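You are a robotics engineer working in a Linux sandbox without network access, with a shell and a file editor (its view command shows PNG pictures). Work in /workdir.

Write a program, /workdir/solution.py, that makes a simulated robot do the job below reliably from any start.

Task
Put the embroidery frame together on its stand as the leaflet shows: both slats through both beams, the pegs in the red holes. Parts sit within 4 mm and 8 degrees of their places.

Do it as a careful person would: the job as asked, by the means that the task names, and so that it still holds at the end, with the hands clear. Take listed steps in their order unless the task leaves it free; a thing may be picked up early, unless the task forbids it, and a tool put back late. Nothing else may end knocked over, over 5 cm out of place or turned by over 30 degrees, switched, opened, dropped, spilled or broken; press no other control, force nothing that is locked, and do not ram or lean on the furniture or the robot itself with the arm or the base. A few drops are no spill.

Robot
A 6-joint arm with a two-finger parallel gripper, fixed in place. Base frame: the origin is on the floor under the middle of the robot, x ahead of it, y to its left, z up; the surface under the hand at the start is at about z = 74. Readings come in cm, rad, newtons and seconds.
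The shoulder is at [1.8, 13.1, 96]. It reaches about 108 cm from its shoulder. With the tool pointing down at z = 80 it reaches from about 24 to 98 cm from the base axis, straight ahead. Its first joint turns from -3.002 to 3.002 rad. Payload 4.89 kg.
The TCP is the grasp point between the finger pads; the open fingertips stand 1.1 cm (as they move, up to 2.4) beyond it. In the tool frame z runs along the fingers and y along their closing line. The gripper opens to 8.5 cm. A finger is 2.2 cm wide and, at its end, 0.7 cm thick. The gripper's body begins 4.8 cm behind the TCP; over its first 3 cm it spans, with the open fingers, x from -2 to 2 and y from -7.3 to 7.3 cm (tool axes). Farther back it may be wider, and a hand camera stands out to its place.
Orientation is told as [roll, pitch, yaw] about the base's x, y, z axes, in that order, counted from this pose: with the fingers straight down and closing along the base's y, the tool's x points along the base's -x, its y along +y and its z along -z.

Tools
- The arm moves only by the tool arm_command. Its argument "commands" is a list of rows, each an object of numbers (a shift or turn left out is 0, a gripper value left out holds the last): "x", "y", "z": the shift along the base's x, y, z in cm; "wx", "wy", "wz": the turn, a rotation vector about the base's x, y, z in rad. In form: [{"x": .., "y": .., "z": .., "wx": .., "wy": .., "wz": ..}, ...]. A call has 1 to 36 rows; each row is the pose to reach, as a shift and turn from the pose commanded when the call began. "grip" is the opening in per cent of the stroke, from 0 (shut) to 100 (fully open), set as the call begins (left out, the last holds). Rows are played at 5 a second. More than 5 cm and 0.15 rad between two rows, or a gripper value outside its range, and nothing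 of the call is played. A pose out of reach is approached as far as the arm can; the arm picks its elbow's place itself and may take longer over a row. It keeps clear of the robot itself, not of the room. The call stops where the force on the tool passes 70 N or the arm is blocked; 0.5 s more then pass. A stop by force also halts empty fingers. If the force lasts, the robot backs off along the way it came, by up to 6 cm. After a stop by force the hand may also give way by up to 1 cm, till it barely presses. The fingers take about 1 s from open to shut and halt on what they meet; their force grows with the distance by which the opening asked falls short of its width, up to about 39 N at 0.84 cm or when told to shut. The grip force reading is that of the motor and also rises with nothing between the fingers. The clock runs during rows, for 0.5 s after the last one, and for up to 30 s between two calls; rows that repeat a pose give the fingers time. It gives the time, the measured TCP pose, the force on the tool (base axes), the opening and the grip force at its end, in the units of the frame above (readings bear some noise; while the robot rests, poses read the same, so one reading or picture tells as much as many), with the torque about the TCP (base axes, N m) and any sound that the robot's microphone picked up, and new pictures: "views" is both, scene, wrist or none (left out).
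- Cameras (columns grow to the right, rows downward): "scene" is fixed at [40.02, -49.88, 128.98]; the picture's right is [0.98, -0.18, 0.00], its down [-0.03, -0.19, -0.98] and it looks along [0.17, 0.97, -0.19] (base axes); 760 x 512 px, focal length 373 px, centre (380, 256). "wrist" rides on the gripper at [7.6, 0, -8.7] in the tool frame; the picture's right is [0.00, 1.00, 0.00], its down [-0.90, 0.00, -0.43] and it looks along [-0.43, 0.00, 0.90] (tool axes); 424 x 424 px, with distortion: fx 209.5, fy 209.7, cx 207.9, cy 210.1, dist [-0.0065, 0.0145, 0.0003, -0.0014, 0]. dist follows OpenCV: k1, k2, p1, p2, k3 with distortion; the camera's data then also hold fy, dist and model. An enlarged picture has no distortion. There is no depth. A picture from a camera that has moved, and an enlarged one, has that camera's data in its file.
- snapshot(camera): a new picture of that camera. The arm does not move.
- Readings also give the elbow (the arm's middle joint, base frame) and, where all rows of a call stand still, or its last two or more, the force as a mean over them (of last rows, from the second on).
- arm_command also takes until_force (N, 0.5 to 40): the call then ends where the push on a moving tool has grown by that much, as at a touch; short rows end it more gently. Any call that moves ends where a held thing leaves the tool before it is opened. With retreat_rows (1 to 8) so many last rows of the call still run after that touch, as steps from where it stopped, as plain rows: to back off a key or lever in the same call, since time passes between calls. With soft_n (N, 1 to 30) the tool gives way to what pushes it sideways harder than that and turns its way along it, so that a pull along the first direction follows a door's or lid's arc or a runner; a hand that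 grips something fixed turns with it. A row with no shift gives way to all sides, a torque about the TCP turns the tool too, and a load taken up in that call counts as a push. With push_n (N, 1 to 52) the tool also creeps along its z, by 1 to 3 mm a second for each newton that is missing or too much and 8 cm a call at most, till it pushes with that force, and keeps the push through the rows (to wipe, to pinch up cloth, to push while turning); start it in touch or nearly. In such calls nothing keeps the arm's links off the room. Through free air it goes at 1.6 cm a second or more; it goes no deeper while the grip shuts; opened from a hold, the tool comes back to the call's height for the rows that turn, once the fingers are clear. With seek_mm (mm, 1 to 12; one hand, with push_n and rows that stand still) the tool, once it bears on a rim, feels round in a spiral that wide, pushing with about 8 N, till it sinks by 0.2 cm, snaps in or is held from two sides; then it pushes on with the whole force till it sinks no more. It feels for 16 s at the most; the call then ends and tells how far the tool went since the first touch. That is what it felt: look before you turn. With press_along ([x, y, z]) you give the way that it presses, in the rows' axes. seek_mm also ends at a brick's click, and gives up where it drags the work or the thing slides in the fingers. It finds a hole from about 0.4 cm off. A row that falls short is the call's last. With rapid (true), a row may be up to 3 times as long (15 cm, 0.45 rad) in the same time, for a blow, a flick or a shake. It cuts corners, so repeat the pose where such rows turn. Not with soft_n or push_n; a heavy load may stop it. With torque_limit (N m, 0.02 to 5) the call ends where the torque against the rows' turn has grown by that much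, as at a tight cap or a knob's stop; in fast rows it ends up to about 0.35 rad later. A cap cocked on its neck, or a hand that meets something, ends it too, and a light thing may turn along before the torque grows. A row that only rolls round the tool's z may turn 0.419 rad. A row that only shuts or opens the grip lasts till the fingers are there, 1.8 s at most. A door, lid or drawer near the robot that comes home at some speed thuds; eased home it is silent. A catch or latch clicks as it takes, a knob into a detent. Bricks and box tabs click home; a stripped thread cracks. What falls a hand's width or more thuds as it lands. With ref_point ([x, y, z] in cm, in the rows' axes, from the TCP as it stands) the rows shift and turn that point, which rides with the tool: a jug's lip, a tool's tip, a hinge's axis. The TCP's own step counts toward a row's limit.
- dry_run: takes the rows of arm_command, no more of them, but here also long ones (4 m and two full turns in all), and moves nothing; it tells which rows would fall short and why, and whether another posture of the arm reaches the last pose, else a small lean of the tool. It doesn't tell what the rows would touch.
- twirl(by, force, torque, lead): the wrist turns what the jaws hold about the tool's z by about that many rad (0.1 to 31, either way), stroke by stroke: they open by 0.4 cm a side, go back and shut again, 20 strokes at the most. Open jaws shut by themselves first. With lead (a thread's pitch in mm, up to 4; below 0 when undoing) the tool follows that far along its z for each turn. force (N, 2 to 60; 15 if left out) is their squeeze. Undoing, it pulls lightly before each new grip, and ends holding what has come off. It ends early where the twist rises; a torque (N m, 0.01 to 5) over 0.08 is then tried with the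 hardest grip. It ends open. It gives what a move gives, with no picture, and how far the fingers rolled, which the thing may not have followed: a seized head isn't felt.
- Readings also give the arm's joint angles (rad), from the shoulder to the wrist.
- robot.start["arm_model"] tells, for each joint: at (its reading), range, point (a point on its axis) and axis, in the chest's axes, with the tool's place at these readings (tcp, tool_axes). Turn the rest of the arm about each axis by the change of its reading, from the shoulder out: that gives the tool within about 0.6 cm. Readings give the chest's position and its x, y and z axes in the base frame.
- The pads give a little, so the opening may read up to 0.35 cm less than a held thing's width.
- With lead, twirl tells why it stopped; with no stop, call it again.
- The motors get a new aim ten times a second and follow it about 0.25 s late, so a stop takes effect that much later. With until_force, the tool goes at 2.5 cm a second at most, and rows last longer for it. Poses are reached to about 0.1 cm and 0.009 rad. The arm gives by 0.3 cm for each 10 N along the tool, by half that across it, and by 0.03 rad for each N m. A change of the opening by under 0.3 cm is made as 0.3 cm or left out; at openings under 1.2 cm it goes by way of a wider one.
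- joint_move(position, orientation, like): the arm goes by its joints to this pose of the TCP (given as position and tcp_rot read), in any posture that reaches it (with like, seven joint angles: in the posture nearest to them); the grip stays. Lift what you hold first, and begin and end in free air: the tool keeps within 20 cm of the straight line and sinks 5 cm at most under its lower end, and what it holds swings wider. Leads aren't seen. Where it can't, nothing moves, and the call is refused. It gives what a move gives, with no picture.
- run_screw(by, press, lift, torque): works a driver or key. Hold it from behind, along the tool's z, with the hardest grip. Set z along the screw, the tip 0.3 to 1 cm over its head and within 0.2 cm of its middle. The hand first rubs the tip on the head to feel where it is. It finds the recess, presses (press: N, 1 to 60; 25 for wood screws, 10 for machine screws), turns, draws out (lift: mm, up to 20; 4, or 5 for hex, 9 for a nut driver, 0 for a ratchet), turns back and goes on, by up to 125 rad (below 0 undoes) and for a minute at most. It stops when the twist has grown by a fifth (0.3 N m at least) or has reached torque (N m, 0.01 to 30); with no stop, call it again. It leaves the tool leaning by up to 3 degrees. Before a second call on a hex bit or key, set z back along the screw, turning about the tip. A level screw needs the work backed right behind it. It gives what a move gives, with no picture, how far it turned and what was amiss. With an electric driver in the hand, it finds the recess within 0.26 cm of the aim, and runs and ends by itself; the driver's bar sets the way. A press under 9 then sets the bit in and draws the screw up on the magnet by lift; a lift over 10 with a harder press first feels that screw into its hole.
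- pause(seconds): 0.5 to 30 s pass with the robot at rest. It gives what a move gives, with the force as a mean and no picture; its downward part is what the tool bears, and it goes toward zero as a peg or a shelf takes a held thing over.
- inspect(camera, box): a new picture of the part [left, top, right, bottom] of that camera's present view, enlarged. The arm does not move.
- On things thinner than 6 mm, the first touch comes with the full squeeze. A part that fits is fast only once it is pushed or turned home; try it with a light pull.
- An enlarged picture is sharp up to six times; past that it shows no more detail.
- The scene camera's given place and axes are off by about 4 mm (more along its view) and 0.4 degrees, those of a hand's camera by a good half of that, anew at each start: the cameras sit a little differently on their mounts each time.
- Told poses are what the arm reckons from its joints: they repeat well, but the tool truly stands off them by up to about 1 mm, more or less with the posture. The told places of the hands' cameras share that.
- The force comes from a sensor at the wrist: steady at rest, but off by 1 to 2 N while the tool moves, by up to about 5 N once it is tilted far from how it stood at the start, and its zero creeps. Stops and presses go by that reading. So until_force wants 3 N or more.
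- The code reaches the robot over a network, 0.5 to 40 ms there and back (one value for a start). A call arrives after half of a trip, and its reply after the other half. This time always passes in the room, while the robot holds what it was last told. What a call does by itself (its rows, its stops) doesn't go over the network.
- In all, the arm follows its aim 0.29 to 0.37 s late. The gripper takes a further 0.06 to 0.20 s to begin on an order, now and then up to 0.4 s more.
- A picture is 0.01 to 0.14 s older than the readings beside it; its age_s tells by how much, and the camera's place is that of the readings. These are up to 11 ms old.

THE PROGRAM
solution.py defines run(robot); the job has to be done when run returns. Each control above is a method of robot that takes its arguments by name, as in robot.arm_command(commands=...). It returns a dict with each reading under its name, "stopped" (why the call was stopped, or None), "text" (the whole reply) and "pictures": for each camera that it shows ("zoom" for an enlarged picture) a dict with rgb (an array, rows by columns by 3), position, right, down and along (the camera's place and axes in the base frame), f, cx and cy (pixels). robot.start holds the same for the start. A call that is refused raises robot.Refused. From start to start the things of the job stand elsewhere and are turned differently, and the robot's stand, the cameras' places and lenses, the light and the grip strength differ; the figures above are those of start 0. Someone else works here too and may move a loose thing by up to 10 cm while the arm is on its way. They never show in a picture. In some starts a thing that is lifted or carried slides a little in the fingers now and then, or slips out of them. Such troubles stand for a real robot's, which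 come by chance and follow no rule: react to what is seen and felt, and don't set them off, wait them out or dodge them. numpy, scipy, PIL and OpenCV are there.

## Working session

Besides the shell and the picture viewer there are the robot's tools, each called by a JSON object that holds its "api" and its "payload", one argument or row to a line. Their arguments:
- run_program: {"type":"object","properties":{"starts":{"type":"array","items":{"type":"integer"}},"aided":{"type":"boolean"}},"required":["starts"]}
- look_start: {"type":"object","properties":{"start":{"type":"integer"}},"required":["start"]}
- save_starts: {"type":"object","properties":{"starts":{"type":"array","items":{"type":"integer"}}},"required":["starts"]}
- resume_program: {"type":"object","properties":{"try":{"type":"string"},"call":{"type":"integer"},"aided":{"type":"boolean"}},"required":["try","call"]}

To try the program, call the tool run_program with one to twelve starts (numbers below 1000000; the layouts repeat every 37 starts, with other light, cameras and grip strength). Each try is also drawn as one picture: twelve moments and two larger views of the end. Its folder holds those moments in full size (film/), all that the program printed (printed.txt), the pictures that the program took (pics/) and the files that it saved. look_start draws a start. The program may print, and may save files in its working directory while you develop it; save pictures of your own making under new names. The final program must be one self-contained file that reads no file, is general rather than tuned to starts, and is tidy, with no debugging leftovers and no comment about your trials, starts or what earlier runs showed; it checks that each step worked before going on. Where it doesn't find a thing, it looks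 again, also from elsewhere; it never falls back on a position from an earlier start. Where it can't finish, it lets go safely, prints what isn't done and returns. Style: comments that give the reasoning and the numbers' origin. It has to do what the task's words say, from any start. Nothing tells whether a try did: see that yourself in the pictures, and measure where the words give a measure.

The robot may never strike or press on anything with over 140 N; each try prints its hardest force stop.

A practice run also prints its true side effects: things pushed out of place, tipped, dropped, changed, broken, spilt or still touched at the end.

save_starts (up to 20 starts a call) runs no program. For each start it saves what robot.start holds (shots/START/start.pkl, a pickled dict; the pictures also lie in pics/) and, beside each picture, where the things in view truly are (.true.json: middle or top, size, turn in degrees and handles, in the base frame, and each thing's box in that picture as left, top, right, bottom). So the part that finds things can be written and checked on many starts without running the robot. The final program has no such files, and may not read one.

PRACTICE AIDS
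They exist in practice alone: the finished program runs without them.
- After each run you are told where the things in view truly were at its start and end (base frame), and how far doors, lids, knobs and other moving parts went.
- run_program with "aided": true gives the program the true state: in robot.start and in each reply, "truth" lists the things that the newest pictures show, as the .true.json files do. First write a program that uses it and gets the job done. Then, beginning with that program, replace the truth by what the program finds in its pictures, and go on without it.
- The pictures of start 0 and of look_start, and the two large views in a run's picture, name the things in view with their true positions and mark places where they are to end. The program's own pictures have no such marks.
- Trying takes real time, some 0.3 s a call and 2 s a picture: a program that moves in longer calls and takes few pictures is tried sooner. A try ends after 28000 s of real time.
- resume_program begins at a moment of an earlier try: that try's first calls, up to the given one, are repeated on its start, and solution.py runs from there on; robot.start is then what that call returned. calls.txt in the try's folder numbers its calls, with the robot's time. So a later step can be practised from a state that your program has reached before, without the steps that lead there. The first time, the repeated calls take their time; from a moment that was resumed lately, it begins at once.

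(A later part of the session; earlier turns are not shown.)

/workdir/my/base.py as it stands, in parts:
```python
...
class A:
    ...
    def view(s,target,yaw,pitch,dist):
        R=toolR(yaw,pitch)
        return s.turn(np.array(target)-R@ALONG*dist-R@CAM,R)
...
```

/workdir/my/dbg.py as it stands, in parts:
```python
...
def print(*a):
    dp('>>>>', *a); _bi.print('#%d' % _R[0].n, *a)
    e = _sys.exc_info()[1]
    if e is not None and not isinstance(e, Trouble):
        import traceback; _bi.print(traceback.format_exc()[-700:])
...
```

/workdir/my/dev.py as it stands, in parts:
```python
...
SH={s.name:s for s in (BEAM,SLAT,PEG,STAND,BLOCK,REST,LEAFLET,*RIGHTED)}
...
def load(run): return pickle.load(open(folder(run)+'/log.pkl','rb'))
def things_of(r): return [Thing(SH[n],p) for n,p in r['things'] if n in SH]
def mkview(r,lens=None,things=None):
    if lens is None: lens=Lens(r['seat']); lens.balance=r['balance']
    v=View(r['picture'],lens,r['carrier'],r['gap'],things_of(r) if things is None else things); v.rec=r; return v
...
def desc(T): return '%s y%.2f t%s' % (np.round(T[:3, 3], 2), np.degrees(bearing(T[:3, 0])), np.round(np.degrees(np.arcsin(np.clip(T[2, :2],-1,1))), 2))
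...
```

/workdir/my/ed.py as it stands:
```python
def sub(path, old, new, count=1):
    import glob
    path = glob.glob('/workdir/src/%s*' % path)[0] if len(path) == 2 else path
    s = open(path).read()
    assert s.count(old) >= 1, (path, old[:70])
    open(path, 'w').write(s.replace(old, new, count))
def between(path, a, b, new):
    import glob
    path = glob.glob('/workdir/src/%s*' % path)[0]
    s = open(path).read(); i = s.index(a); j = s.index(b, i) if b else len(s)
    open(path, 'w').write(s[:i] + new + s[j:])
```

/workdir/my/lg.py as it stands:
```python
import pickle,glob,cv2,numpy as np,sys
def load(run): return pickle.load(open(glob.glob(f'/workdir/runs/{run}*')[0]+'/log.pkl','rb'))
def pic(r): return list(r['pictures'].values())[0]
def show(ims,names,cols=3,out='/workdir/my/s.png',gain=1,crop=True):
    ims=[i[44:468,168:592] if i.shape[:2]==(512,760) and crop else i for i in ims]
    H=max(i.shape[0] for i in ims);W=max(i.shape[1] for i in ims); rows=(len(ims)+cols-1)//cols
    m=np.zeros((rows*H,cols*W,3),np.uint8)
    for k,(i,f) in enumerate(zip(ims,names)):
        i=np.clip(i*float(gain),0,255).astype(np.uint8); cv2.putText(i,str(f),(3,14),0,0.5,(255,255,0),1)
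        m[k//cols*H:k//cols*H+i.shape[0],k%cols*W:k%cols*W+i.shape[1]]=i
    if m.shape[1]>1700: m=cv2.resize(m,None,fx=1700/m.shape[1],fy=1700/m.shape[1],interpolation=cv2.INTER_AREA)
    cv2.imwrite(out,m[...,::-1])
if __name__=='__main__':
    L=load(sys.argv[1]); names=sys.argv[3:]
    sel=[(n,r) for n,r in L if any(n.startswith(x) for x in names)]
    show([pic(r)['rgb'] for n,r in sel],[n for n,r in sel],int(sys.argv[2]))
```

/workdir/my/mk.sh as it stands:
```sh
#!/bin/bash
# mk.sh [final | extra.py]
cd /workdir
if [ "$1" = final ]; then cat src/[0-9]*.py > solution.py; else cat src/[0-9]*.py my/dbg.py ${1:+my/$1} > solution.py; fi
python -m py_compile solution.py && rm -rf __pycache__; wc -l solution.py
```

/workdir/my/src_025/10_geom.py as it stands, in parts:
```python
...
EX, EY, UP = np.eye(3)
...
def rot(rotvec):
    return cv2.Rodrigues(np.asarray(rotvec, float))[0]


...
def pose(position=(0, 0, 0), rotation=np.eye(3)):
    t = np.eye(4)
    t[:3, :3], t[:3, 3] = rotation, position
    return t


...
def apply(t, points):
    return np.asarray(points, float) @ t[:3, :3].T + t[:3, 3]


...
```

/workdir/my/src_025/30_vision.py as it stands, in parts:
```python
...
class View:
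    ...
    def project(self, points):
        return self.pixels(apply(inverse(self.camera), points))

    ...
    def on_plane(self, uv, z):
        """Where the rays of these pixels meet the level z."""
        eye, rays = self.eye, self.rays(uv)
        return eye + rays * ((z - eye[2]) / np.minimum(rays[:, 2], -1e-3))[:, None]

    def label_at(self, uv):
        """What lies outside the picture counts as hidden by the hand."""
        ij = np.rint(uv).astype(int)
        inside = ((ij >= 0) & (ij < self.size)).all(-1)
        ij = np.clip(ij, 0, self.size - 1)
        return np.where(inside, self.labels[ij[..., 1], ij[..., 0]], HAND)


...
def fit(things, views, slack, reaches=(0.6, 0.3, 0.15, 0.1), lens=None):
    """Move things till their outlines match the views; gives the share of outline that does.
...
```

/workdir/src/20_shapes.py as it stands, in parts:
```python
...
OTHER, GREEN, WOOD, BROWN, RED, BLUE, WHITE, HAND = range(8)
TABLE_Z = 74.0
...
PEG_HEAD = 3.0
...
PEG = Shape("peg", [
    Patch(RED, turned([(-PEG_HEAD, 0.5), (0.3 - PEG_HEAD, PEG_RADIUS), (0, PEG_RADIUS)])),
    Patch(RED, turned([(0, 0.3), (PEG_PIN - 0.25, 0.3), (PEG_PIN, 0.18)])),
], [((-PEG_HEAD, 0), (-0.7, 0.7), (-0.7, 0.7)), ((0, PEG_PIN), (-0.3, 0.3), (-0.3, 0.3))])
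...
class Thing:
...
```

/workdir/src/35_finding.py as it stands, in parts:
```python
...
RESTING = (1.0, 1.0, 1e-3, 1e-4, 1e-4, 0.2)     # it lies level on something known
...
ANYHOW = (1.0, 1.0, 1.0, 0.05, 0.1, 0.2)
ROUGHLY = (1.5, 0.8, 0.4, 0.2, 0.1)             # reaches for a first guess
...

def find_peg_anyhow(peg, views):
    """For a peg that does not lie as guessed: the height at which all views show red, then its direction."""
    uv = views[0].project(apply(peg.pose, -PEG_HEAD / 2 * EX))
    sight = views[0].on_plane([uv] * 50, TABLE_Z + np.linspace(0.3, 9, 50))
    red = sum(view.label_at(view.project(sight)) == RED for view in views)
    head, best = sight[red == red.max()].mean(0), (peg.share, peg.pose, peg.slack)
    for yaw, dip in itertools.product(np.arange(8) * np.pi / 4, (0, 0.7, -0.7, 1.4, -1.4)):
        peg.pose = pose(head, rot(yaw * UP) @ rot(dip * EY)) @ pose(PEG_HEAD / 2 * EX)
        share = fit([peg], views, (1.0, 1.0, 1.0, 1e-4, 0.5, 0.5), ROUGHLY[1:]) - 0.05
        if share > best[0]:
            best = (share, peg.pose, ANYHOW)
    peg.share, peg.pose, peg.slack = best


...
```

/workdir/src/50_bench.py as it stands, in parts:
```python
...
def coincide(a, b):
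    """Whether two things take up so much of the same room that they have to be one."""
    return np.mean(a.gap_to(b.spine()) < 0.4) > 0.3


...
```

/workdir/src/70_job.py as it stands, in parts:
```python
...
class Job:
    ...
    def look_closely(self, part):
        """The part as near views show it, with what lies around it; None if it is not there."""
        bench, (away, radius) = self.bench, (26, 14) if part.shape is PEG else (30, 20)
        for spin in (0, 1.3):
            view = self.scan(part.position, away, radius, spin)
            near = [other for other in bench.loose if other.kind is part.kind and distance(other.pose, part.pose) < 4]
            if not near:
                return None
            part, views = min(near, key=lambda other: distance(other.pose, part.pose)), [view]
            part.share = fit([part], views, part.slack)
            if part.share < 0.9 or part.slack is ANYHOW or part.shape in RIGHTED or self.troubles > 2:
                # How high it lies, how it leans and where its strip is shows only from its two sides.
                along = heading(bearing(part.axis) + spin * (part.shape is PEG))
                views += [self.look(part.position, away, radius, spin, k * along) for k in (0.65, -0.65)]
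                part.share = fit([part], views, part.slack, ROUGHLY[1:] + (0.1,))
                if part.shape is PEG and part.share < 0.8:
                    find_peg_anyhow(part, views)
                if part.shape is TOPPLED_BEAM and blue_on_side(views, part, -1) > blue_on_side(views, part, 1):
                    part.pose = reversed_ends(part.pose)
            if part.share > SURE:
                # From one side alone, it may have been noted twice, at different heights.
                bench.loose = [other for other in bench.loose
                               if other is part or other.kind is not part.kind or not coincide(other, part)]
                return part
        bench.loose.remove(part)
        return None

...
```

View /workdir/my/s.png

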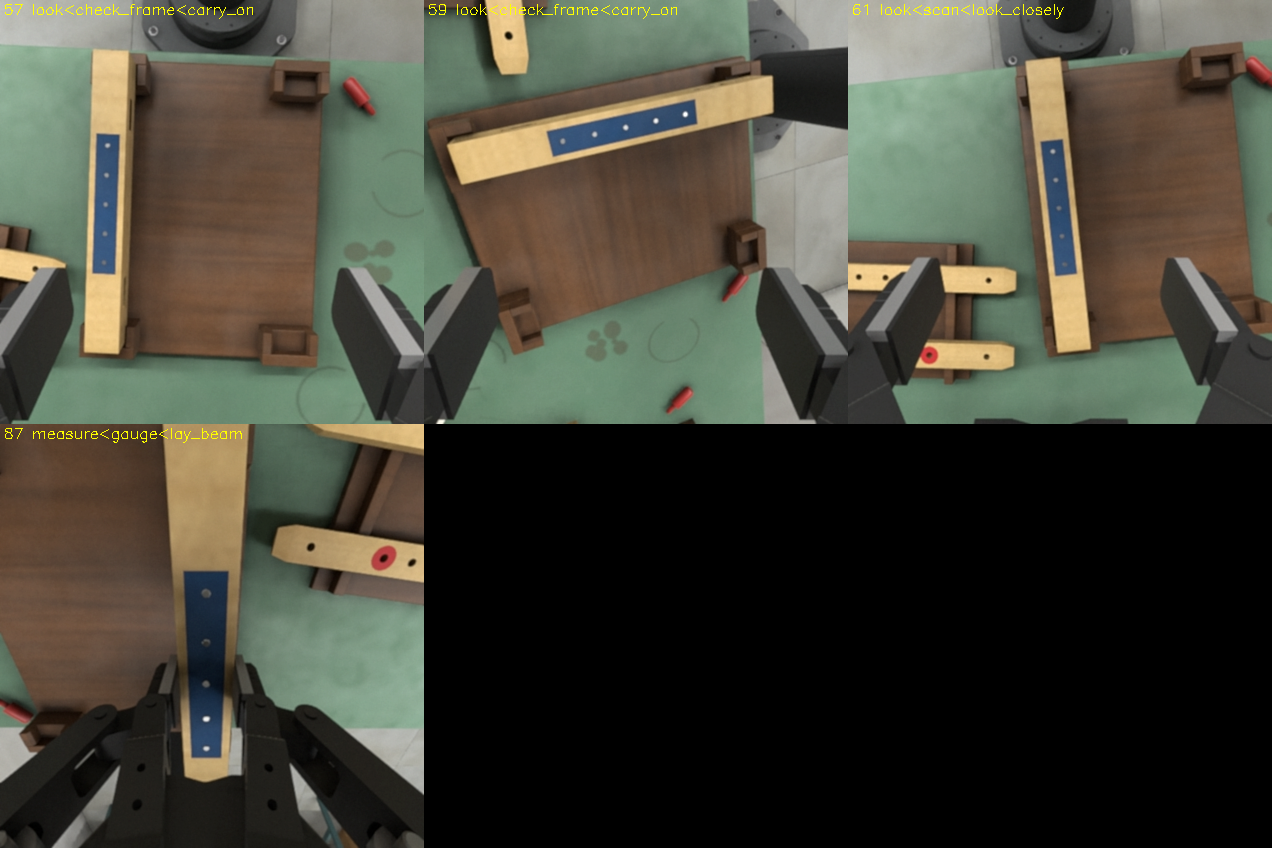

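```bash
cd /workdir && python - <<'EOF'
import sys; sys.path.insert(0,'my')
from ed import *
sub('35','''def find_peg_anyhow(peg, views):
    """For a peg that does not lie as guessed: the height at which all views show red, then its direction."""
    uv = views[0].project(apply(peg.pose, -PEG_HEAD / 2 * EX))
    sight = views[0].on_plane([uv] * 50, TABLE_Z + np.linspace(0.3, 9, 50))
    red = sum(view.label_at(view.project(sight)) == RED for view in views)
    head, best = sight[red == red.max()].mean(0), (peg.share, peg.pose, peg.slack)
    for yaw, dip in itertools.product(np.arange(8) * np.pi / 4, (0, 0.7, -0.7, 1.4, -1.4)):
        peg.pose = pose(head, rot(yaw * UP) @ rot(dip * EY)) @ pose(PEG_HEAD / 2 * EX)
        share = fit([peg], views, (1.0, 1.0, 1.0, 1e-4, 0.5, 0.5), ROUGHLY[1:]) - 0.05
        if share > best[0]:
            best = (share, peg.pose, ANYHOW)
    peg.share, peg.pose, peg.slack = best
''','''def refit_freely(part, views):
    """For a part that does not lie as guessed, and may be propped up on something."""
    best, starts, slack, reaches = (part.share, part.pose, part.slack), [part.pose], ANYHOW, ROUGHLY
    if part.shape is PEG:   # its head is at the height at which all views show red, and it may point any way
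        uv = views[0].project(apply(part.pose, -PEG_HEAD / 2 * EX))
        sight = views[0].on_plane([uv] * 50, TABLE_Z + np.linspace(0.3, 9, 50))
        red = sum(view.label_at(view.project(sight)) == RED for view in views)
        starts = [pose(sight[red == red.max()].mean(0), rot(yaw * UP) @ rot(dip * EY)) @ pose(PEG_HEAD / 2 * EX)
                  for yaw in np.arange(8) * np.pi / 4 for dip in (0, 0.7, -0.7, 1.4, -1.4)]
        slack, reaches = (1.0, 1.0, 1.0, 1e-4, 0.5, 0.5), ROUGHLY[1:]
    for start in starts:
        part.pose = start
        share = fit([part], views, slack, reaches) - 0.05
        if share > best[0]:
            best = (share, part.pose, ANYHOW)
    part.share, part.pose, part.slack = best
''')
sub('70','''                if part.shape is PEG and part.share < 0.8:
                    find_peg_anyhow(part, views)
''','''                if part.share < 0.8:
                    refit_freely(part, views)
''')
EOF
cat > my/t23.py <<'EOF'
from dev import *
for run,ns in (('025_start73',(61,63,65)),('025_start73',(67,69,71)),('025_start78',(162,164,166)),('025_start78',(168,170,172)),('025_start78',(252,254,256))):
    log=load(run); rs=[r for r in log if r['n'] in ns]
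    n,b,p,q,w=[f for f in rs[-1]['fits'] if f[4].startswith('look_closely')][-1]
    part=Thing(SH[n],p,RESTING); part.share=q
    th=[t for t in things_of(rs[-1]) if not (t.kind is part.kind and coincide(t,part))]+[part]
    refit_freely(part,[mkview(r,things=th) for r in rs]); print(run,ns,desc(p),round(q,2),'->',desc(part.pose),round(part.share,2))
EOF
cd my && python t23.py
```

```text
025_start73 (61, 63, 65) [50.4  36.21 80.75] y45.04 t[-0. -0.] 0.43 -> [50.32 36.16 80.27] y45.11 t[-2.64  0.07] 0.78
025_start73 (67, 69, 71) [50.42 36.25 80.75] y45.16 t[0. 0.] 0.5 -> [50.38 36.16 80.22] y45.11 t[-2.64 -0.58] 0.88Traceback (most recent call last):
  File "/workdir/my/t23.py", line 4, in <module>
    n,b,p,q,w=[f for f in rs[-1]['fits'] if f[4].startswith('look_closely')][-1]
                          ~~^^^^
IndexError: list index out of range
```

```bash
cd /workdir/my && sed -i 's/(162,164,166)/(163,165,167)/; s/(168,170,172)/(169,171,173)/; s/(252,254,256)/(253,255,257)/' t23.py && python t23.py; cd .. && my/mk.sh gremlin.py
```

```text
025_start73 (61, 63, 65) [50.4  36.21 80.75] y45.04 t[-0. -0.] 0.43 -> [50.32 36.16 80.27] y45.11 t[-2.64  0.07] 0.78
025_start73 (67, 69, 71) [50.42 36.25 80.75] y45.16 t[0. 0.] 0.5 -> [50.38 36.16 80.22] y45.11 t[-2.64 -0.58] 0.88
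025_start78 (163, 165, 167) [45.17 65.8  76.3 ] y-33.74 t[0. 0.] 0.58 -> [44.77 65.44 77.92] y-35.91 t[ 6.56 -0.2 ] 0.94
025_start78 (169, 171, 173) [44.92 65.48 76.3 ] y-35.37 t[-0.  0.] 0.41 -> [44.78 65.44 77.95] y-35.94 t[ 6.45 -0.04] 0.94
025_start78 (253, 255, 257) [44.25 65.87 78.  ] y144.07 t[-4.84 -0.5 ] 0.67 -> [44.27 65.89 77.87] y143.77 t[-6.17 -0.46] 0.94
2150 solution.py
```

{"api": "run_program", "payload": {
  "starts": [84,85,86,87,88,89,90,91,92,93,94,96]
}}

```text
start 84: the program ran to its end; ended at 1508 s after 749 calls; force stops 0; side effects: slate peg1 on the floor; picture: runs/026_start84/film.png
truly, at the start (base frame, cm): frame stand middle [62.4, 43.0, 76.6], turned -58.0 degrees; frame beam middle [47.1, 52.8, 75.6], turned -45.0 degrees; frame beam middle [43.4, 64.8, 75.6], turned 135.0 degrees; frame slat middle [85.7, 19.8, 76.3], turned -55.0 degrees; frame slat middle [92.3, 24.3, 76.3], turned -55.0 degrees; frame peg middle [22.0, 66.7, 74.7], turned 46.0 degrees; frame peg middle [29.7, 74.7, 74.7], turned 159.0 degrees; frame peg middle [32.7, 42.2, 74.7], turned -159.0 degrees; frame peg middle [47.3, 60.4, 74.7], turned 167.0 degrees; peg block middle [35.1, 66.2, 75.0], turned -45.0 degrees
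truly, at the end (base frame, cm): frame stand middle [62.4, 43.0, 76.6], turned -58.0 degrees; frame beam middle [66.8, 35.8, 79.6], turned -58.0 degrees; frame beam middle [57.9, 50.2, 79.6], turned 122.0 degrees; frame slat middle [55.5, 38.8, 79.5], turned 121.0 degrees; frame slat middle [69.1, 47.2, 79.5], turned 122.0 degrees; frame peg middle [52.3, 44.1, 80.6], turned -150.0 degrees; frame peg middle [58.7, 33.6, 80.6], turned 31.0 degrees; frame peg middle [72.4, 41.9, 80.6], turned 2.0 degrees; peg block middle [35.1, 66.2, 75.0], turned -45.0 degrees
#65 Looking again, for the beam was dropped on purpose.
#94 Looking again, for the slat was dropped on purpose.
#158 Looking again, for the slat was dropped on purpose.
#202 Looking again, for the slat was dropped on purpose.
#375 Looking again, for the peg slipped out of the fingers.
#453 Looking again, for no peg is to be had.
#505 Looking again, for no peg is to be had.
#554 Looking again, for no peg is to be had.
#602 Looking again, for no peg is to be had.
#652 Looking again, for no peg is to be had.
#703 Looking again, for no peg is to be had.
#749 Looking again, for no peg is to be had.
#749 Not done; still to be fitted: peg.

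start 85: the program ran to its end; ended at 936 s after 408 calls; force stops 0; side effects: none; picture: runs/026_start85/film.png
truly, at the start (base frame, cm): frame stand middle [48.2, 42.9, 76.6], turned -38.0 degrees; frame beam middle [36.5, 55.6, 75.6], turned -41.0 degrees; frame beam middle [28.6, 59.0, 75.6], turned 132.0 degrees; frame slat middle [64.1, 10.0, 76.3], turned -53.0 degrees; frame slat middle [70.4, 14.8, 76.3], turned -53.0 degrees; frame peg middle [15.8, 59.0, 74.7], turned -7.0 degrees; frame peg middle [20.3, 80.5, 74.7], turned 16.0 degrees; frame peg middle [8.8, 64.2, 74.7], turned -40.0 degrees; frame peg middle [42.4, 69.7, 74.7], turned 101.0 degrees; peg block middle [24.5, 69.7, 75.0], turned -45.0 degrees
truly, at the end (base frame, cm): frame stand middle [48.2, 42.9, 76.6], turned -37.0 degrees; frame beam middle [55.0, 37.7, 79.6], turned 142.0 degrees; frame beam middle [41.4, 48.0, 79.6], turned -38.0 degrees; frame slat middle [53.1, 49.1, 79.5], turned 143.0 degrees; frame slat middle [43.2, 36.5, 79.5], turned 143.0 degrees; frame peg middle [58.0, 45.4, 80.6], turned 15.0 degrees; frame peg middle [48.1, 32.8, 80.6], turned 52.0 degrees; frame peg middle [38.4, 40.3, 80.6], turned -31.0 degrees; frame peg middle [48.2, 52.9, 80.6], turned -98.0 degrees; frame leaflet middle [76.8, 66.5, 87.3], turned -32.0 degrees; slat rest middle [67.2, 12.4, 74.9], turned -53.0 degrees
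#81 Looking again, for the slat was dropped on purpose.
#110 Looking again, for the slat was dropped on purpose.
#180 Looking again, for the slat was dropped on purpose.
#245 Looking again, for the peg slipped out of the fingers.
#303 Looking again, for the peg was dropped on purpose.
#408 The frame is put together.

start 86: the program ran to its end; ended at 788 s after 296 calls; force stops 0; side effects: none; picture: runs/026_start86/film.png
truly, at the start (base frame, cm): frame stand middle [64.3, 50.3, 76.6], turned -44.0 degrees; frame beam middle [54.6, 68.6, 75.6], turned -48.0 degrees; frame beam middle [31.0, 84.7, 75.6], turned -45.0 degrees; frame slat middle [82.7, 17.7, 76.3], turned -33.0 degrees; frame slat middle [87.1, 24.5, 76.3], turned -33.0 degrees; frame peg middle [49.4, 56.3, 74.7], turned -56.0 degrees; frame peg middle [42.5, 66.5, 74.7], turned -136.0 degrees; frame peg middle [56.0, 80.9, 74.7], turned 121.0 degrees; frame peg middle [40.7, 54.1, 74.7], turned -30.0 degrees
truly, at the end (base frame, cm): frame stand middle [64.4, 50.3, 76.6], turned -44.0 degrees; frame beam middle [70.6, 44.5, 79.6], turned 136.0 degrees; frame beam middle [58.3, 56.1, 79.6], turned 136.0 degrees; frame slat middle [58.8, 44.6, 79.5], turned 137.0 degrees; frame slat middle [70.0, 56.1, 79.5], turned -44.0 degrees; frame peg middle [54.3, 48.8, 80.6], turned -160.0 degrees; frame peg middle [65.5, 60.4, 80.6], turned -36.0 degrees; frame peg middle [74.5, 51.8, 80.6], turned 53.0 degrees; frame peg middle [63.4, 40.3, 80.6], turned 46.0 degrees; frame leaflet middle [94.7, 72.5, 87.3], turned -37.0 degrees; slat rest middle [84.9, 21.1, 74.9], turned -33.0 degrees
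#56 Looking again, for the beam was dropped on purpose.
#213 Looking again, for the peg was dropped on purpose.
#296 The frame is put together.

start 87: the program ran to its end; ended at 1013 s after 417 calls; force stops 0; side effects: none; picture: runs/026_start87/film.png
truly, at the start (base frame, cm): frame stand middle [61.7, 46.8, 76.6], turned -45.0 degrees; frame beam middle [42.4, 56.5, 75.6], turned -46.0 degrees; frame beam middle [45.0, 73.6, 75.6], turned 135.0 degrees; frame slat middle [79.1, 15.9, 76.3], turned -42.0 degrees; frame slat middle [84.4, 21.8, 76.3], turned -42.0 degrees; frame peg middle [57.1, 75.7, 74.7], turned -1.0 degrees; frame peg middle [34.1, 57.4, 74.7], turned -143.0 degrees; frame peg middle [52.6, 59.1, 74.7], turned 103.0 degrees; frame peg middle [47.8, 87.2, 74.7], turned -98.0 degrees; slat rest middle [81.7, 18.8, 74.9], turned -42.0 degrees
truly, at the end (base frame, cm): frame stand middle [61.7, 46.7, 76.6], turned -45.0 degrees; frame beam middle [67.8, 40.8, 79.6], turned 135.0 degrees; frame beam middle [55.7, 52.7, 79.6], turned 135.0 degrees; frame slat middle [67.4, 52.5, 79.5], turned -45.0 degrees; frame slat middle [56.2, 41.1, 79.5], turned 135.0 degrees; frame peg middle [63.0, 56.9, 80.6], turned 144.0 degrees; frame peg middle [60.6, 36.8, 80.6], turned 45.0 degrees; frame peg middle [51.8, 45.4, 80.6], turned -116.0 degrees; frame peg middle [71.9, 48.1, 80.6], turned -32.0 degrees; frame leaflet middle [87.6, 68.8, 87.3], turned -44.0 degrees; slat rest middle [81.7, 18.8, 74.9], turned -42.0 degrees
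#56 Looking again, for the fingers met something above the beam.
#109 Looking again, for the slat was dropped on purpose.
#140 Looking again, for the slat was dropped on purpose.
#306 Looking again, for the peg slipped out of the fingers.
#380 Looking again, for the peg was dropped on purpose.
#417 The frame is put together.

start 88: the program ran to its end; ended at 941 s after 413 calls; force stops 0; side effects: none; picture: runs/026_start88/film.png
truly, at the start (base frame, cm): frame stand middle [59.8, 36.2, 76.6], turned -47.0 degrees; frame beam middle [45.0, 47.1, 75.6], turned 127.0 degrees; frame beam middle [42.0, 64.2, 75.6], turned 134.0 degrees; frame slat middle [74.4, 6.5, 76.3], turned -48.0 degrees; frame slat middle [80.3, 11.8, 76.3], turned -48.0 degrees; frame peg middle [20.8, 55.6, 74.7], turned -146.0 degrees; frame peg middle [42.3, 82.9, 74.7], turned -174.0 degrees; frame peg middle [56.0, 63.8, 74.7], turned 150.0 degrees; frame peg middle [28.5, 54.2, 74.7], turned -114.0 degrees; slat rest middle [77.4, 9.2, 74.9], turned -48.0 degrees
truly, at the end (base frame, cm): frame stand middle [59.8, 36.2, 76.6], turned -47.0 degrees; frame beam middle [65.6, 30.1, 79.6], turned -47.0 degrees; frame beam middle [53.9, 42.4, 79.6], turned 133.0 degrees; frame slat middle [65.6, 41.7, 79.5], turned 133.0 degrees; frame slat middle [53.9, 30.7, 79.5], turned -46.0 degrees; frame peg middle [58.2, 26.3, 80.6], turned 42.0 degrees; frame peg middle [61.4, 46.2, 80.6], turned 171.0 degrees; frame peg middle [69.8, 37.2, 80.6], turned 20.0 degrees; frame peg middle [49.6, 35.2, 80.6], turned -136.0 degrees; frame leaflet middle [92.1, 52.5, 87.3], turned -60.0 degrees; slat rest middle [77.4, 9.2, 74.9], turned -48.0 degrees
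#40 Looking again, for the beam was dropped on purpose.
#95 Looking again, for the slat was dropped on purpose.
#169 Looking again, for the slat was dropped on purpose.
#209 Looking again, for the slat was dropped on purpose.
#371 Looking again, for the peg was dropped on purpose.
#413 The frame is put together.

start 89: the program ran to its end; ended at 939 s after 402 calls; force stops 0; side effects: none; picture: runs/026_start89/film.png
truly, at the start (base frame, cm): frame stand middle [48.6, 48.1, 76.6], turned -53.0 degrees; frame beam middle [34.2, 59.1, 75.6], turned -50.0 degrees; frame beam middle [29.9, 71.2, 75.6], turned 132.0 degrees; frame slat middle [76.1, 26.8, 76.3], turned -25.0 degrees; frame slat middle [79.5, 34.0, 76.3], turned -25.0 degrees; frame peg middle [13.1, 70.7, 74.7], turned -166.0 degrees; frame peg middle [56.8, 74.4, 74.7], turned 23.0 degrees; frame peg middle [24.0, 92.1, 74.7], turned -84.0 degrees; frame peg middle [18.6, 75.8, 74.7], turned 49.0 degrees; slat rest middle [77.8, 30.4, 74.9], turned -25.0 degrees
truly, at the end (base frame, cm): frame stand middle [48.6, 48.1, 76.6], turned -53.0 degrees; frame beam middle [53.7, 41.4, 79.6], turned -53.0 degrees; frame beam middle [43.4, 54.9, 79.6], turned -53.0 degrees; frame slat middle [54.9, 53.0, 79.5], turned 128.0 degrees; frame slat middle [42.2, 43.3, 79.5], turned -53.0 degrees; frame peg middle [51.1, 57.9, 80.6], turned 164.0 degrees; frame peg middle [58.7, 48.2, 80.6], turned 34.0 degrees; frame peg middle [45.9, 38.4, 80.6], turned 37.0 degrees; frame peg middle [38.4, 48.2, 80.6], turned 11.0 degrees; slat rest middle [77.8, 30.4, 74.9], turned -25.0 degrees; frame leaflet middle [78.4, 72.8, 87.3], turned -45.0 degrees
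#68 Looking again, for the beam was dropped on purpose.
#123 Looking again, for the beam was dropped on purpose.
#156 Looking again, for the slat was dropped on purpose.
#228 Looking again, for the slat was dropped on purpose.
#320 Looking again, for the peg was dropped on purpose.
#402 The frame is put together.

start 90: the program ran to its end; ended at 915 s after 386 calls; force stops 0; side effects: none; picture: runs/026_start90/film.png
truly, at the start (base frame, cm): frame stand middle [63.2, 48.0, 76.6], turned -45.0 degrees; frame beam middle [53.3, 68.0, 75.6], turned -48.0 degrees; frame beam middle [49.0, 75.4, 75.6], turned -34.0 degrees; frame slat middle [89.7, 28.0, 76.3], turned -46.0 degrees; frame slat middle [95.5, 33.5, 76.3], turned -46.0 degrees; frame peg middle [44.2, 50.8, 74.7], turned 151.0 degrees; frame peg middle [25.3, 73.5, 74.7], turned 103.0 degrees
truly, at the end (base frame, cm): frame stand middle [63.2, 48.0, 76.6], turned -45.0 degrees; frame beam middle [69.3, 42.1, 79.6], turned 135.0 degrees; frame beam middle [57.2, 53.9, 79.6], turned -45.0 degrees; frame slat middle [57.5, 42.3, 79.5], turned 136.0 degrees; frame slat middle [68.8, 53.8, 79.5], turned -44.0 degrees; frame peg middle [61.9, 38.0, 80.6], turned -47.0 degrees; frame peg middle [73.3, 49.5, 80.6], turned 31.0 degrees; frame peg middle [53.1, 46.7, 80.6], turned 148.0 degrees; frame peg middle [64.5, 58.1, 80.6], turned -150.0 degrees; slat rest middle [92.6, 30.8, 74.9], turned -46.0 degrees; frame leaflet middle [86.6, 81.2, 87.3], turned -53.0 degrees
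#34 Looking again, for the beam was dropped on purpose.
#56 Looking again, for the fingers met something above the beam.
#105 Looking again, for the beam was dropped on purpose.
#160 Looking again, for the peg was dropped on purpose.
#253 Looking again, for the peg was dropped on purpose.
#386 The frame is put together.

start 91: the program ran to its end; ended at 921 s after 426 calls; force stops 0; side effects: none; picture: runs/026_start91/film.png
truly, at the start (base frame, cm): frame stand middle [53.7, 37.5, 76.6], turned -44.0 degrees; frame beam middle [37.8, 48.6, 75.6], turned -30.0 degrees; frame beam middle [67.5, 52.2, 75.6], turned -139.0 degrees; frame slat middle [86.9, 20.2, 76.3], turned -37.0 degrees; frame slat middle [91.8, 26.6, 76.3], turned -37.0 degrees; frame peg middle [39.9, 68.7, 74.7], turned -32.0 degrees; frame peg middle [21.3, 53.7, 74.7], turned -145.0 degrees; frame peg middle [44.1, 66.5, 74.7], turned 131.0 degrees; frame peg middle [34.0, 58.3, 74.7], turned -152.0 degrees; peg block middle [31.8, 68.4, 75.0], turned -36.0 degrees
truly, at the end (base frame, cm): frame stand middle [53.8, 37.4, 76.6], turned -45.0 degrees; frame beam middle [60.0, 31.5, 79.6], turned -45.0 degrees; frame beam middle [47.7, 43.3, 79.6], turned 135.0 degrees; frame slat middle [59.3, 43.3, 79.5], turned 136.0 degrees; frame slat middle [48.3, 31.6, 79.5], turned 136.0 degrees; frame peg middle [39.9, 68.7, 74.7], turned -32.0 degrees; frame peg middle [52.8, 27.3, 80.6], turned 47.0 degrees; frame peg middle [44.1, 66.5, 74.7], turned 131.0 degrees; frame peg middle [33.2, 36.4, 74.7], turned 159.0 degrees; peg block middle [31.8, 68.4, 75.0], turned -36.0 degrees
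#41 Looking again, for the beam was dropped on purpose.
#74 Looking again, for the beam was dropped on purpose.
#135 Looking again, for the slat was dropped on purpose.
#235 Looking again, for a slat does not sit in its place.
#287 Looking again, for a slat does not sit in its place.
#305 Looking again, for a slat does not sit in its place.
#323 Looking again, for a slat does not sit in its place.
#341 Looking again, for a slat does not sit in its place.
#359 Looking again, for a slat does not sit in its place.
#390 Looking again, for the peg was dropped on purpose.
#408 Looking again, for a slat does not sit in its place.
#426 Looking again, for a slat does not sit in its place.
#426 Not done; still to be fitted: slat, peg, peg, peg.

start 92: the program ran to its end; ended at 608 s after 237 calls; force stops 0; side effects: none; picture: runs/026_start92/film.png
truly, at the start (base frame, cm): frame stand middle [56.2, 47.5, 76.6], turned -43.0 degrees; frame beam middle [44.8, 64.0, 75.6], turned -44.0 degrees; frame beam middle [32.3, 66.2, 75.6], turned -43.0 degrees; frame slat middle [76.7, 20.1, 76.3], turned -23.0 degrees; frame slat middle [79.8, 27.4, 76.3], turned -23.0 degrees; frame peg middle [16.7, 62.0, 74.7], turned 65.0 degrees; frame peg middle [14.1, 76.8, 74.7], turned 65.0 degrees; frame peg middle [48.2, 77.0, 74.7], turned 13.0 degrees; frame peg middle [29.8, 90.9, 74.7], turned 120.0 degrees
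truly, at the end (base frame, cm): frame stand middle [56.2, 47.5, 76.6], turned -43.0 degrees; frame beam middle [50.0, 53.4, 79.6], turned -43.0 degrees; frame beam middle [62.3, 41.6, 79.6], turned 136.0 degrees; frame slat middle [50.6, 41.7, 79.5], turned 136.0 degrees; frame slat middle [61.6, 53.3, 79.5], turned 136.0 degrees; frame peg middle [55.1, 37.4, 80.6], turned 47.0 degrees; frame peg middle [46.1, 46.0, 80.6], turned -133.0 degrees; frame peg middle [66.1, 49.0, 80.6], turned 18.0 degrees; frame peg middle [57.1, 57.6, 80.6], turned -160.0 degrees; frame leaflet middle [72.0, 73.7, 87.3], turned -46.0 degrees; slat rest middle [78.3, 23.8, 74.9], turned -23.0 degrees
#38 Looking again, for the beam was dropped on purpose.
#69 Looking again, for the beam was dropped on purpose.
#237 The frame is put together.

start 93: the program ran to its end; ended at 945 s after 440 calls; force stops 0; side effects: none; picture: runs/026_start93/film.png
truly, at the start (base frame, cm): frame stand middle [60.6, 50.3, 76.6], turned -46.0 degrees; frame beam middle [45.0, 63.2, 75.6], turned -55.0 degrees; frame beam middle [36.1, 64.8, 75.6], turned -45.0 degrees; frame slat middle [74.0, 16.5, 76.3], turned -39.0 degrees; frame slat middle [79.1, 22.8, 76.3], turned -39.0 degrees; frame peg middle [19.8, 80.9, 74.7], turned 98.0 degrees; frame peg middle [14.9, 73.2, 74.7], turned 120.0 degrees; frame peg middle [45.5, 80.4, 74.7], turned -164.0 degrees; frame peg middle [20.8, 57.2, 74.7], turned -137.0 degrees
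truly, at the end (base frame, cm): frame stand middle [60.6, 50.3, 76.6], turned -46.0 degrees; frame beam middle [66.6, 44.3, 79.6], turned 134.0 degrees; frame beam middle [54.7, 56.5, 79.6], turned -46.0 degrees; frame slat middle [66.4, 55.9, 79.5], turned -46.0 degrees; frame slat middle [54.9, 44.8, 79.5], turned 134.0 degrees; frame peg middle [59.2, 40.4, 80.6], turned 58.0 degrees; frame peg middle [70.7, 51.5, 80.6], turned 42.0 degrees; frame peg middle [62.1, 60.4, 80.6], turned -123.0 degrees; frame peg middle [50.6, 49.3, 80.6], turned 14.0 degrees; frame leaflet middle [84.2, 70.7, 87.3], turned -45.0 degrees; slat rest middle [76.5, 19.7, 74.9], turned -39.0 degrees
#74 Looking again, for the beam was dropped on purpose.
#96 Looking again, for the beam is not where it was.
#130 Looking again, for the beam was dropped on purpose.
#216 Looking again, for the slat was dropped on purpose.
#273 Looking again, for the peg was dropped on purpose.
#309 Looking again, for the peg was dropped on purpose.
#440 The frame is put together.

start 94: the program ran to its end; ended at 1035 s after 414 calls; force stops 0; side effects: none; picture: runs/026_start94/film.png
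truly, at the start (base frame, cm): frame stand middle [53.3, 54.1, 76.6], turned 134.0 degrees; frame beam middle [35.3, 65.7, 75.6], turned 131.0 degrees; frame beam middle [32.0, 73.5, 75.6], turned -44.0 degrees; frame slat middle [72.6, 25.6, 76.3], turned -44.0 degrees; frame slat middle [78.2, 31.4, 76.3], turned -44.0 degrees; frame peg middle [42.8, 86.3, 74.7], turned -128.0 degrees; frame peg middle [18.8, 70.9, 74.7], turned -26.0 degrees; frame peg middle [52.6, 77.4, 74.7], turned -128.0 degrees; frame peg middle [39.1, 89.1, 74.7], turned -22.0 degrees
truly, at the end (base frame, cm): frame stand middle [53.2, 54.0, 76.6], turned 134.0 degrees; frame beam middle [47.3, 60.1, 79.6], turned 134.0 degrees; frame beam middle [59.0, 47.8, 79.6], turned 134.0 degrees; frame slat middle [58.9, 59.5, 79.5], turned 134.0 degrees; frame slat middle [47.5, 48.3, 79.5], turned 134.0 degrees; frame peg middle [63.1, 55.0, 80.6], turned 43.0 degrees; frame peg middle [51.7, 43.8, 80.6], turned 51.0 degrees; frame peg middle [43.2, 52.8, 80.6], turned -142.0 degrees; frame peg middle [54.6, 63.9, 80.6], turned -87.0 degrees; frame leaflet middle [72.6, 83.5, 87.3], turned -62.0 degrees; slat rest middle [75.4, 28.5, 74.9], turned -44.0 degrees
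#34 Looking again, for the beam was dropped on purpose.
#164 Looking again, for the peg was dropped on purpose.
#232 Looking again, for the peg slipped out of the fingers.
#355 Looking again, for the peg slipped out of the fingers.
#414 The frame is put together.

start 96: the program ran to its end; ended at 1502 s after 637 calls; force stops 0; side effects: none; picture: runs/026_start96/film.png
truly, at the start (base frame, cm): frame stand middle [50.6, 48.1, 76.6], turned -44.0 degrees; frame beam middle [16.1, 85.9, 75.6], turned 147.0 degrees; frame beam middle [28.9, 63.0, 75.6], turned 122.0 degrees; frame slat middle [70.3, 27.7, 76.3], turned -53.0 degrees; frame slat middle [76.7, 32.5, 76.3], turned -53.0 degrees; frame peg middle [39.1, 76.8, 74.7], turned 4.0 degrees; frame peg middle [16.7, 65.0, 74.7], turned 80.0 degrees; frame peg middle [45.3, 70.4, 74.7], turned -52.0 degrees; frame peg middle [42.4, 64.1, 74.7], turned -160.0 degrees
truly, at the end (base frame, cm): frame stand middle [50.9, 47.8, 76.6], turned -42.0 degrees; frame beam middle [44.6, 53.6, 79.6], turned -42.0 degrees; frame beam middle [88.7, 14.5, 75.6], turned -53.0 degrees; frame slat middle [39.3, 58.9, 79.4], turned -43.0 degrees; frame slat middle [75.4, 19.0, 75.4], turned -53.0 degrees; slat rest middle [62.1, 25.4, 74.9], turned -97.0 degrees; hooped cloth middle [114.1, 43.6, 74.5], turned -45.0 degrees
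#82 Looking again, for the slat was dropped on purpose.
#117 Looking again, for the slat was dropped on purpose.
#187 Looking again, for the slat does not go into its slot.
#215 Looking again, for a beam does not sit in its place.
#308 Looking again, for the toppled beam slipped out of the fingers.
#337 Looking again, for the arm was stopped on its way.
#379 Looking again, for the arm was stopped on its way.
#409 Looking again, for the arm was stopped on its way.
#437 Looking again, for the arm was stopped on its way.
#465 Looking again, for the arm was stopped on its way.
#600 Looking again, for the toppled beam slipped out of the fingers.
#635 Looking again, for the toppled beam slipped out of the fingers.
#637 Not done; still to be fitted: beam, slat, slat, peg, peg, peg, peg.
```

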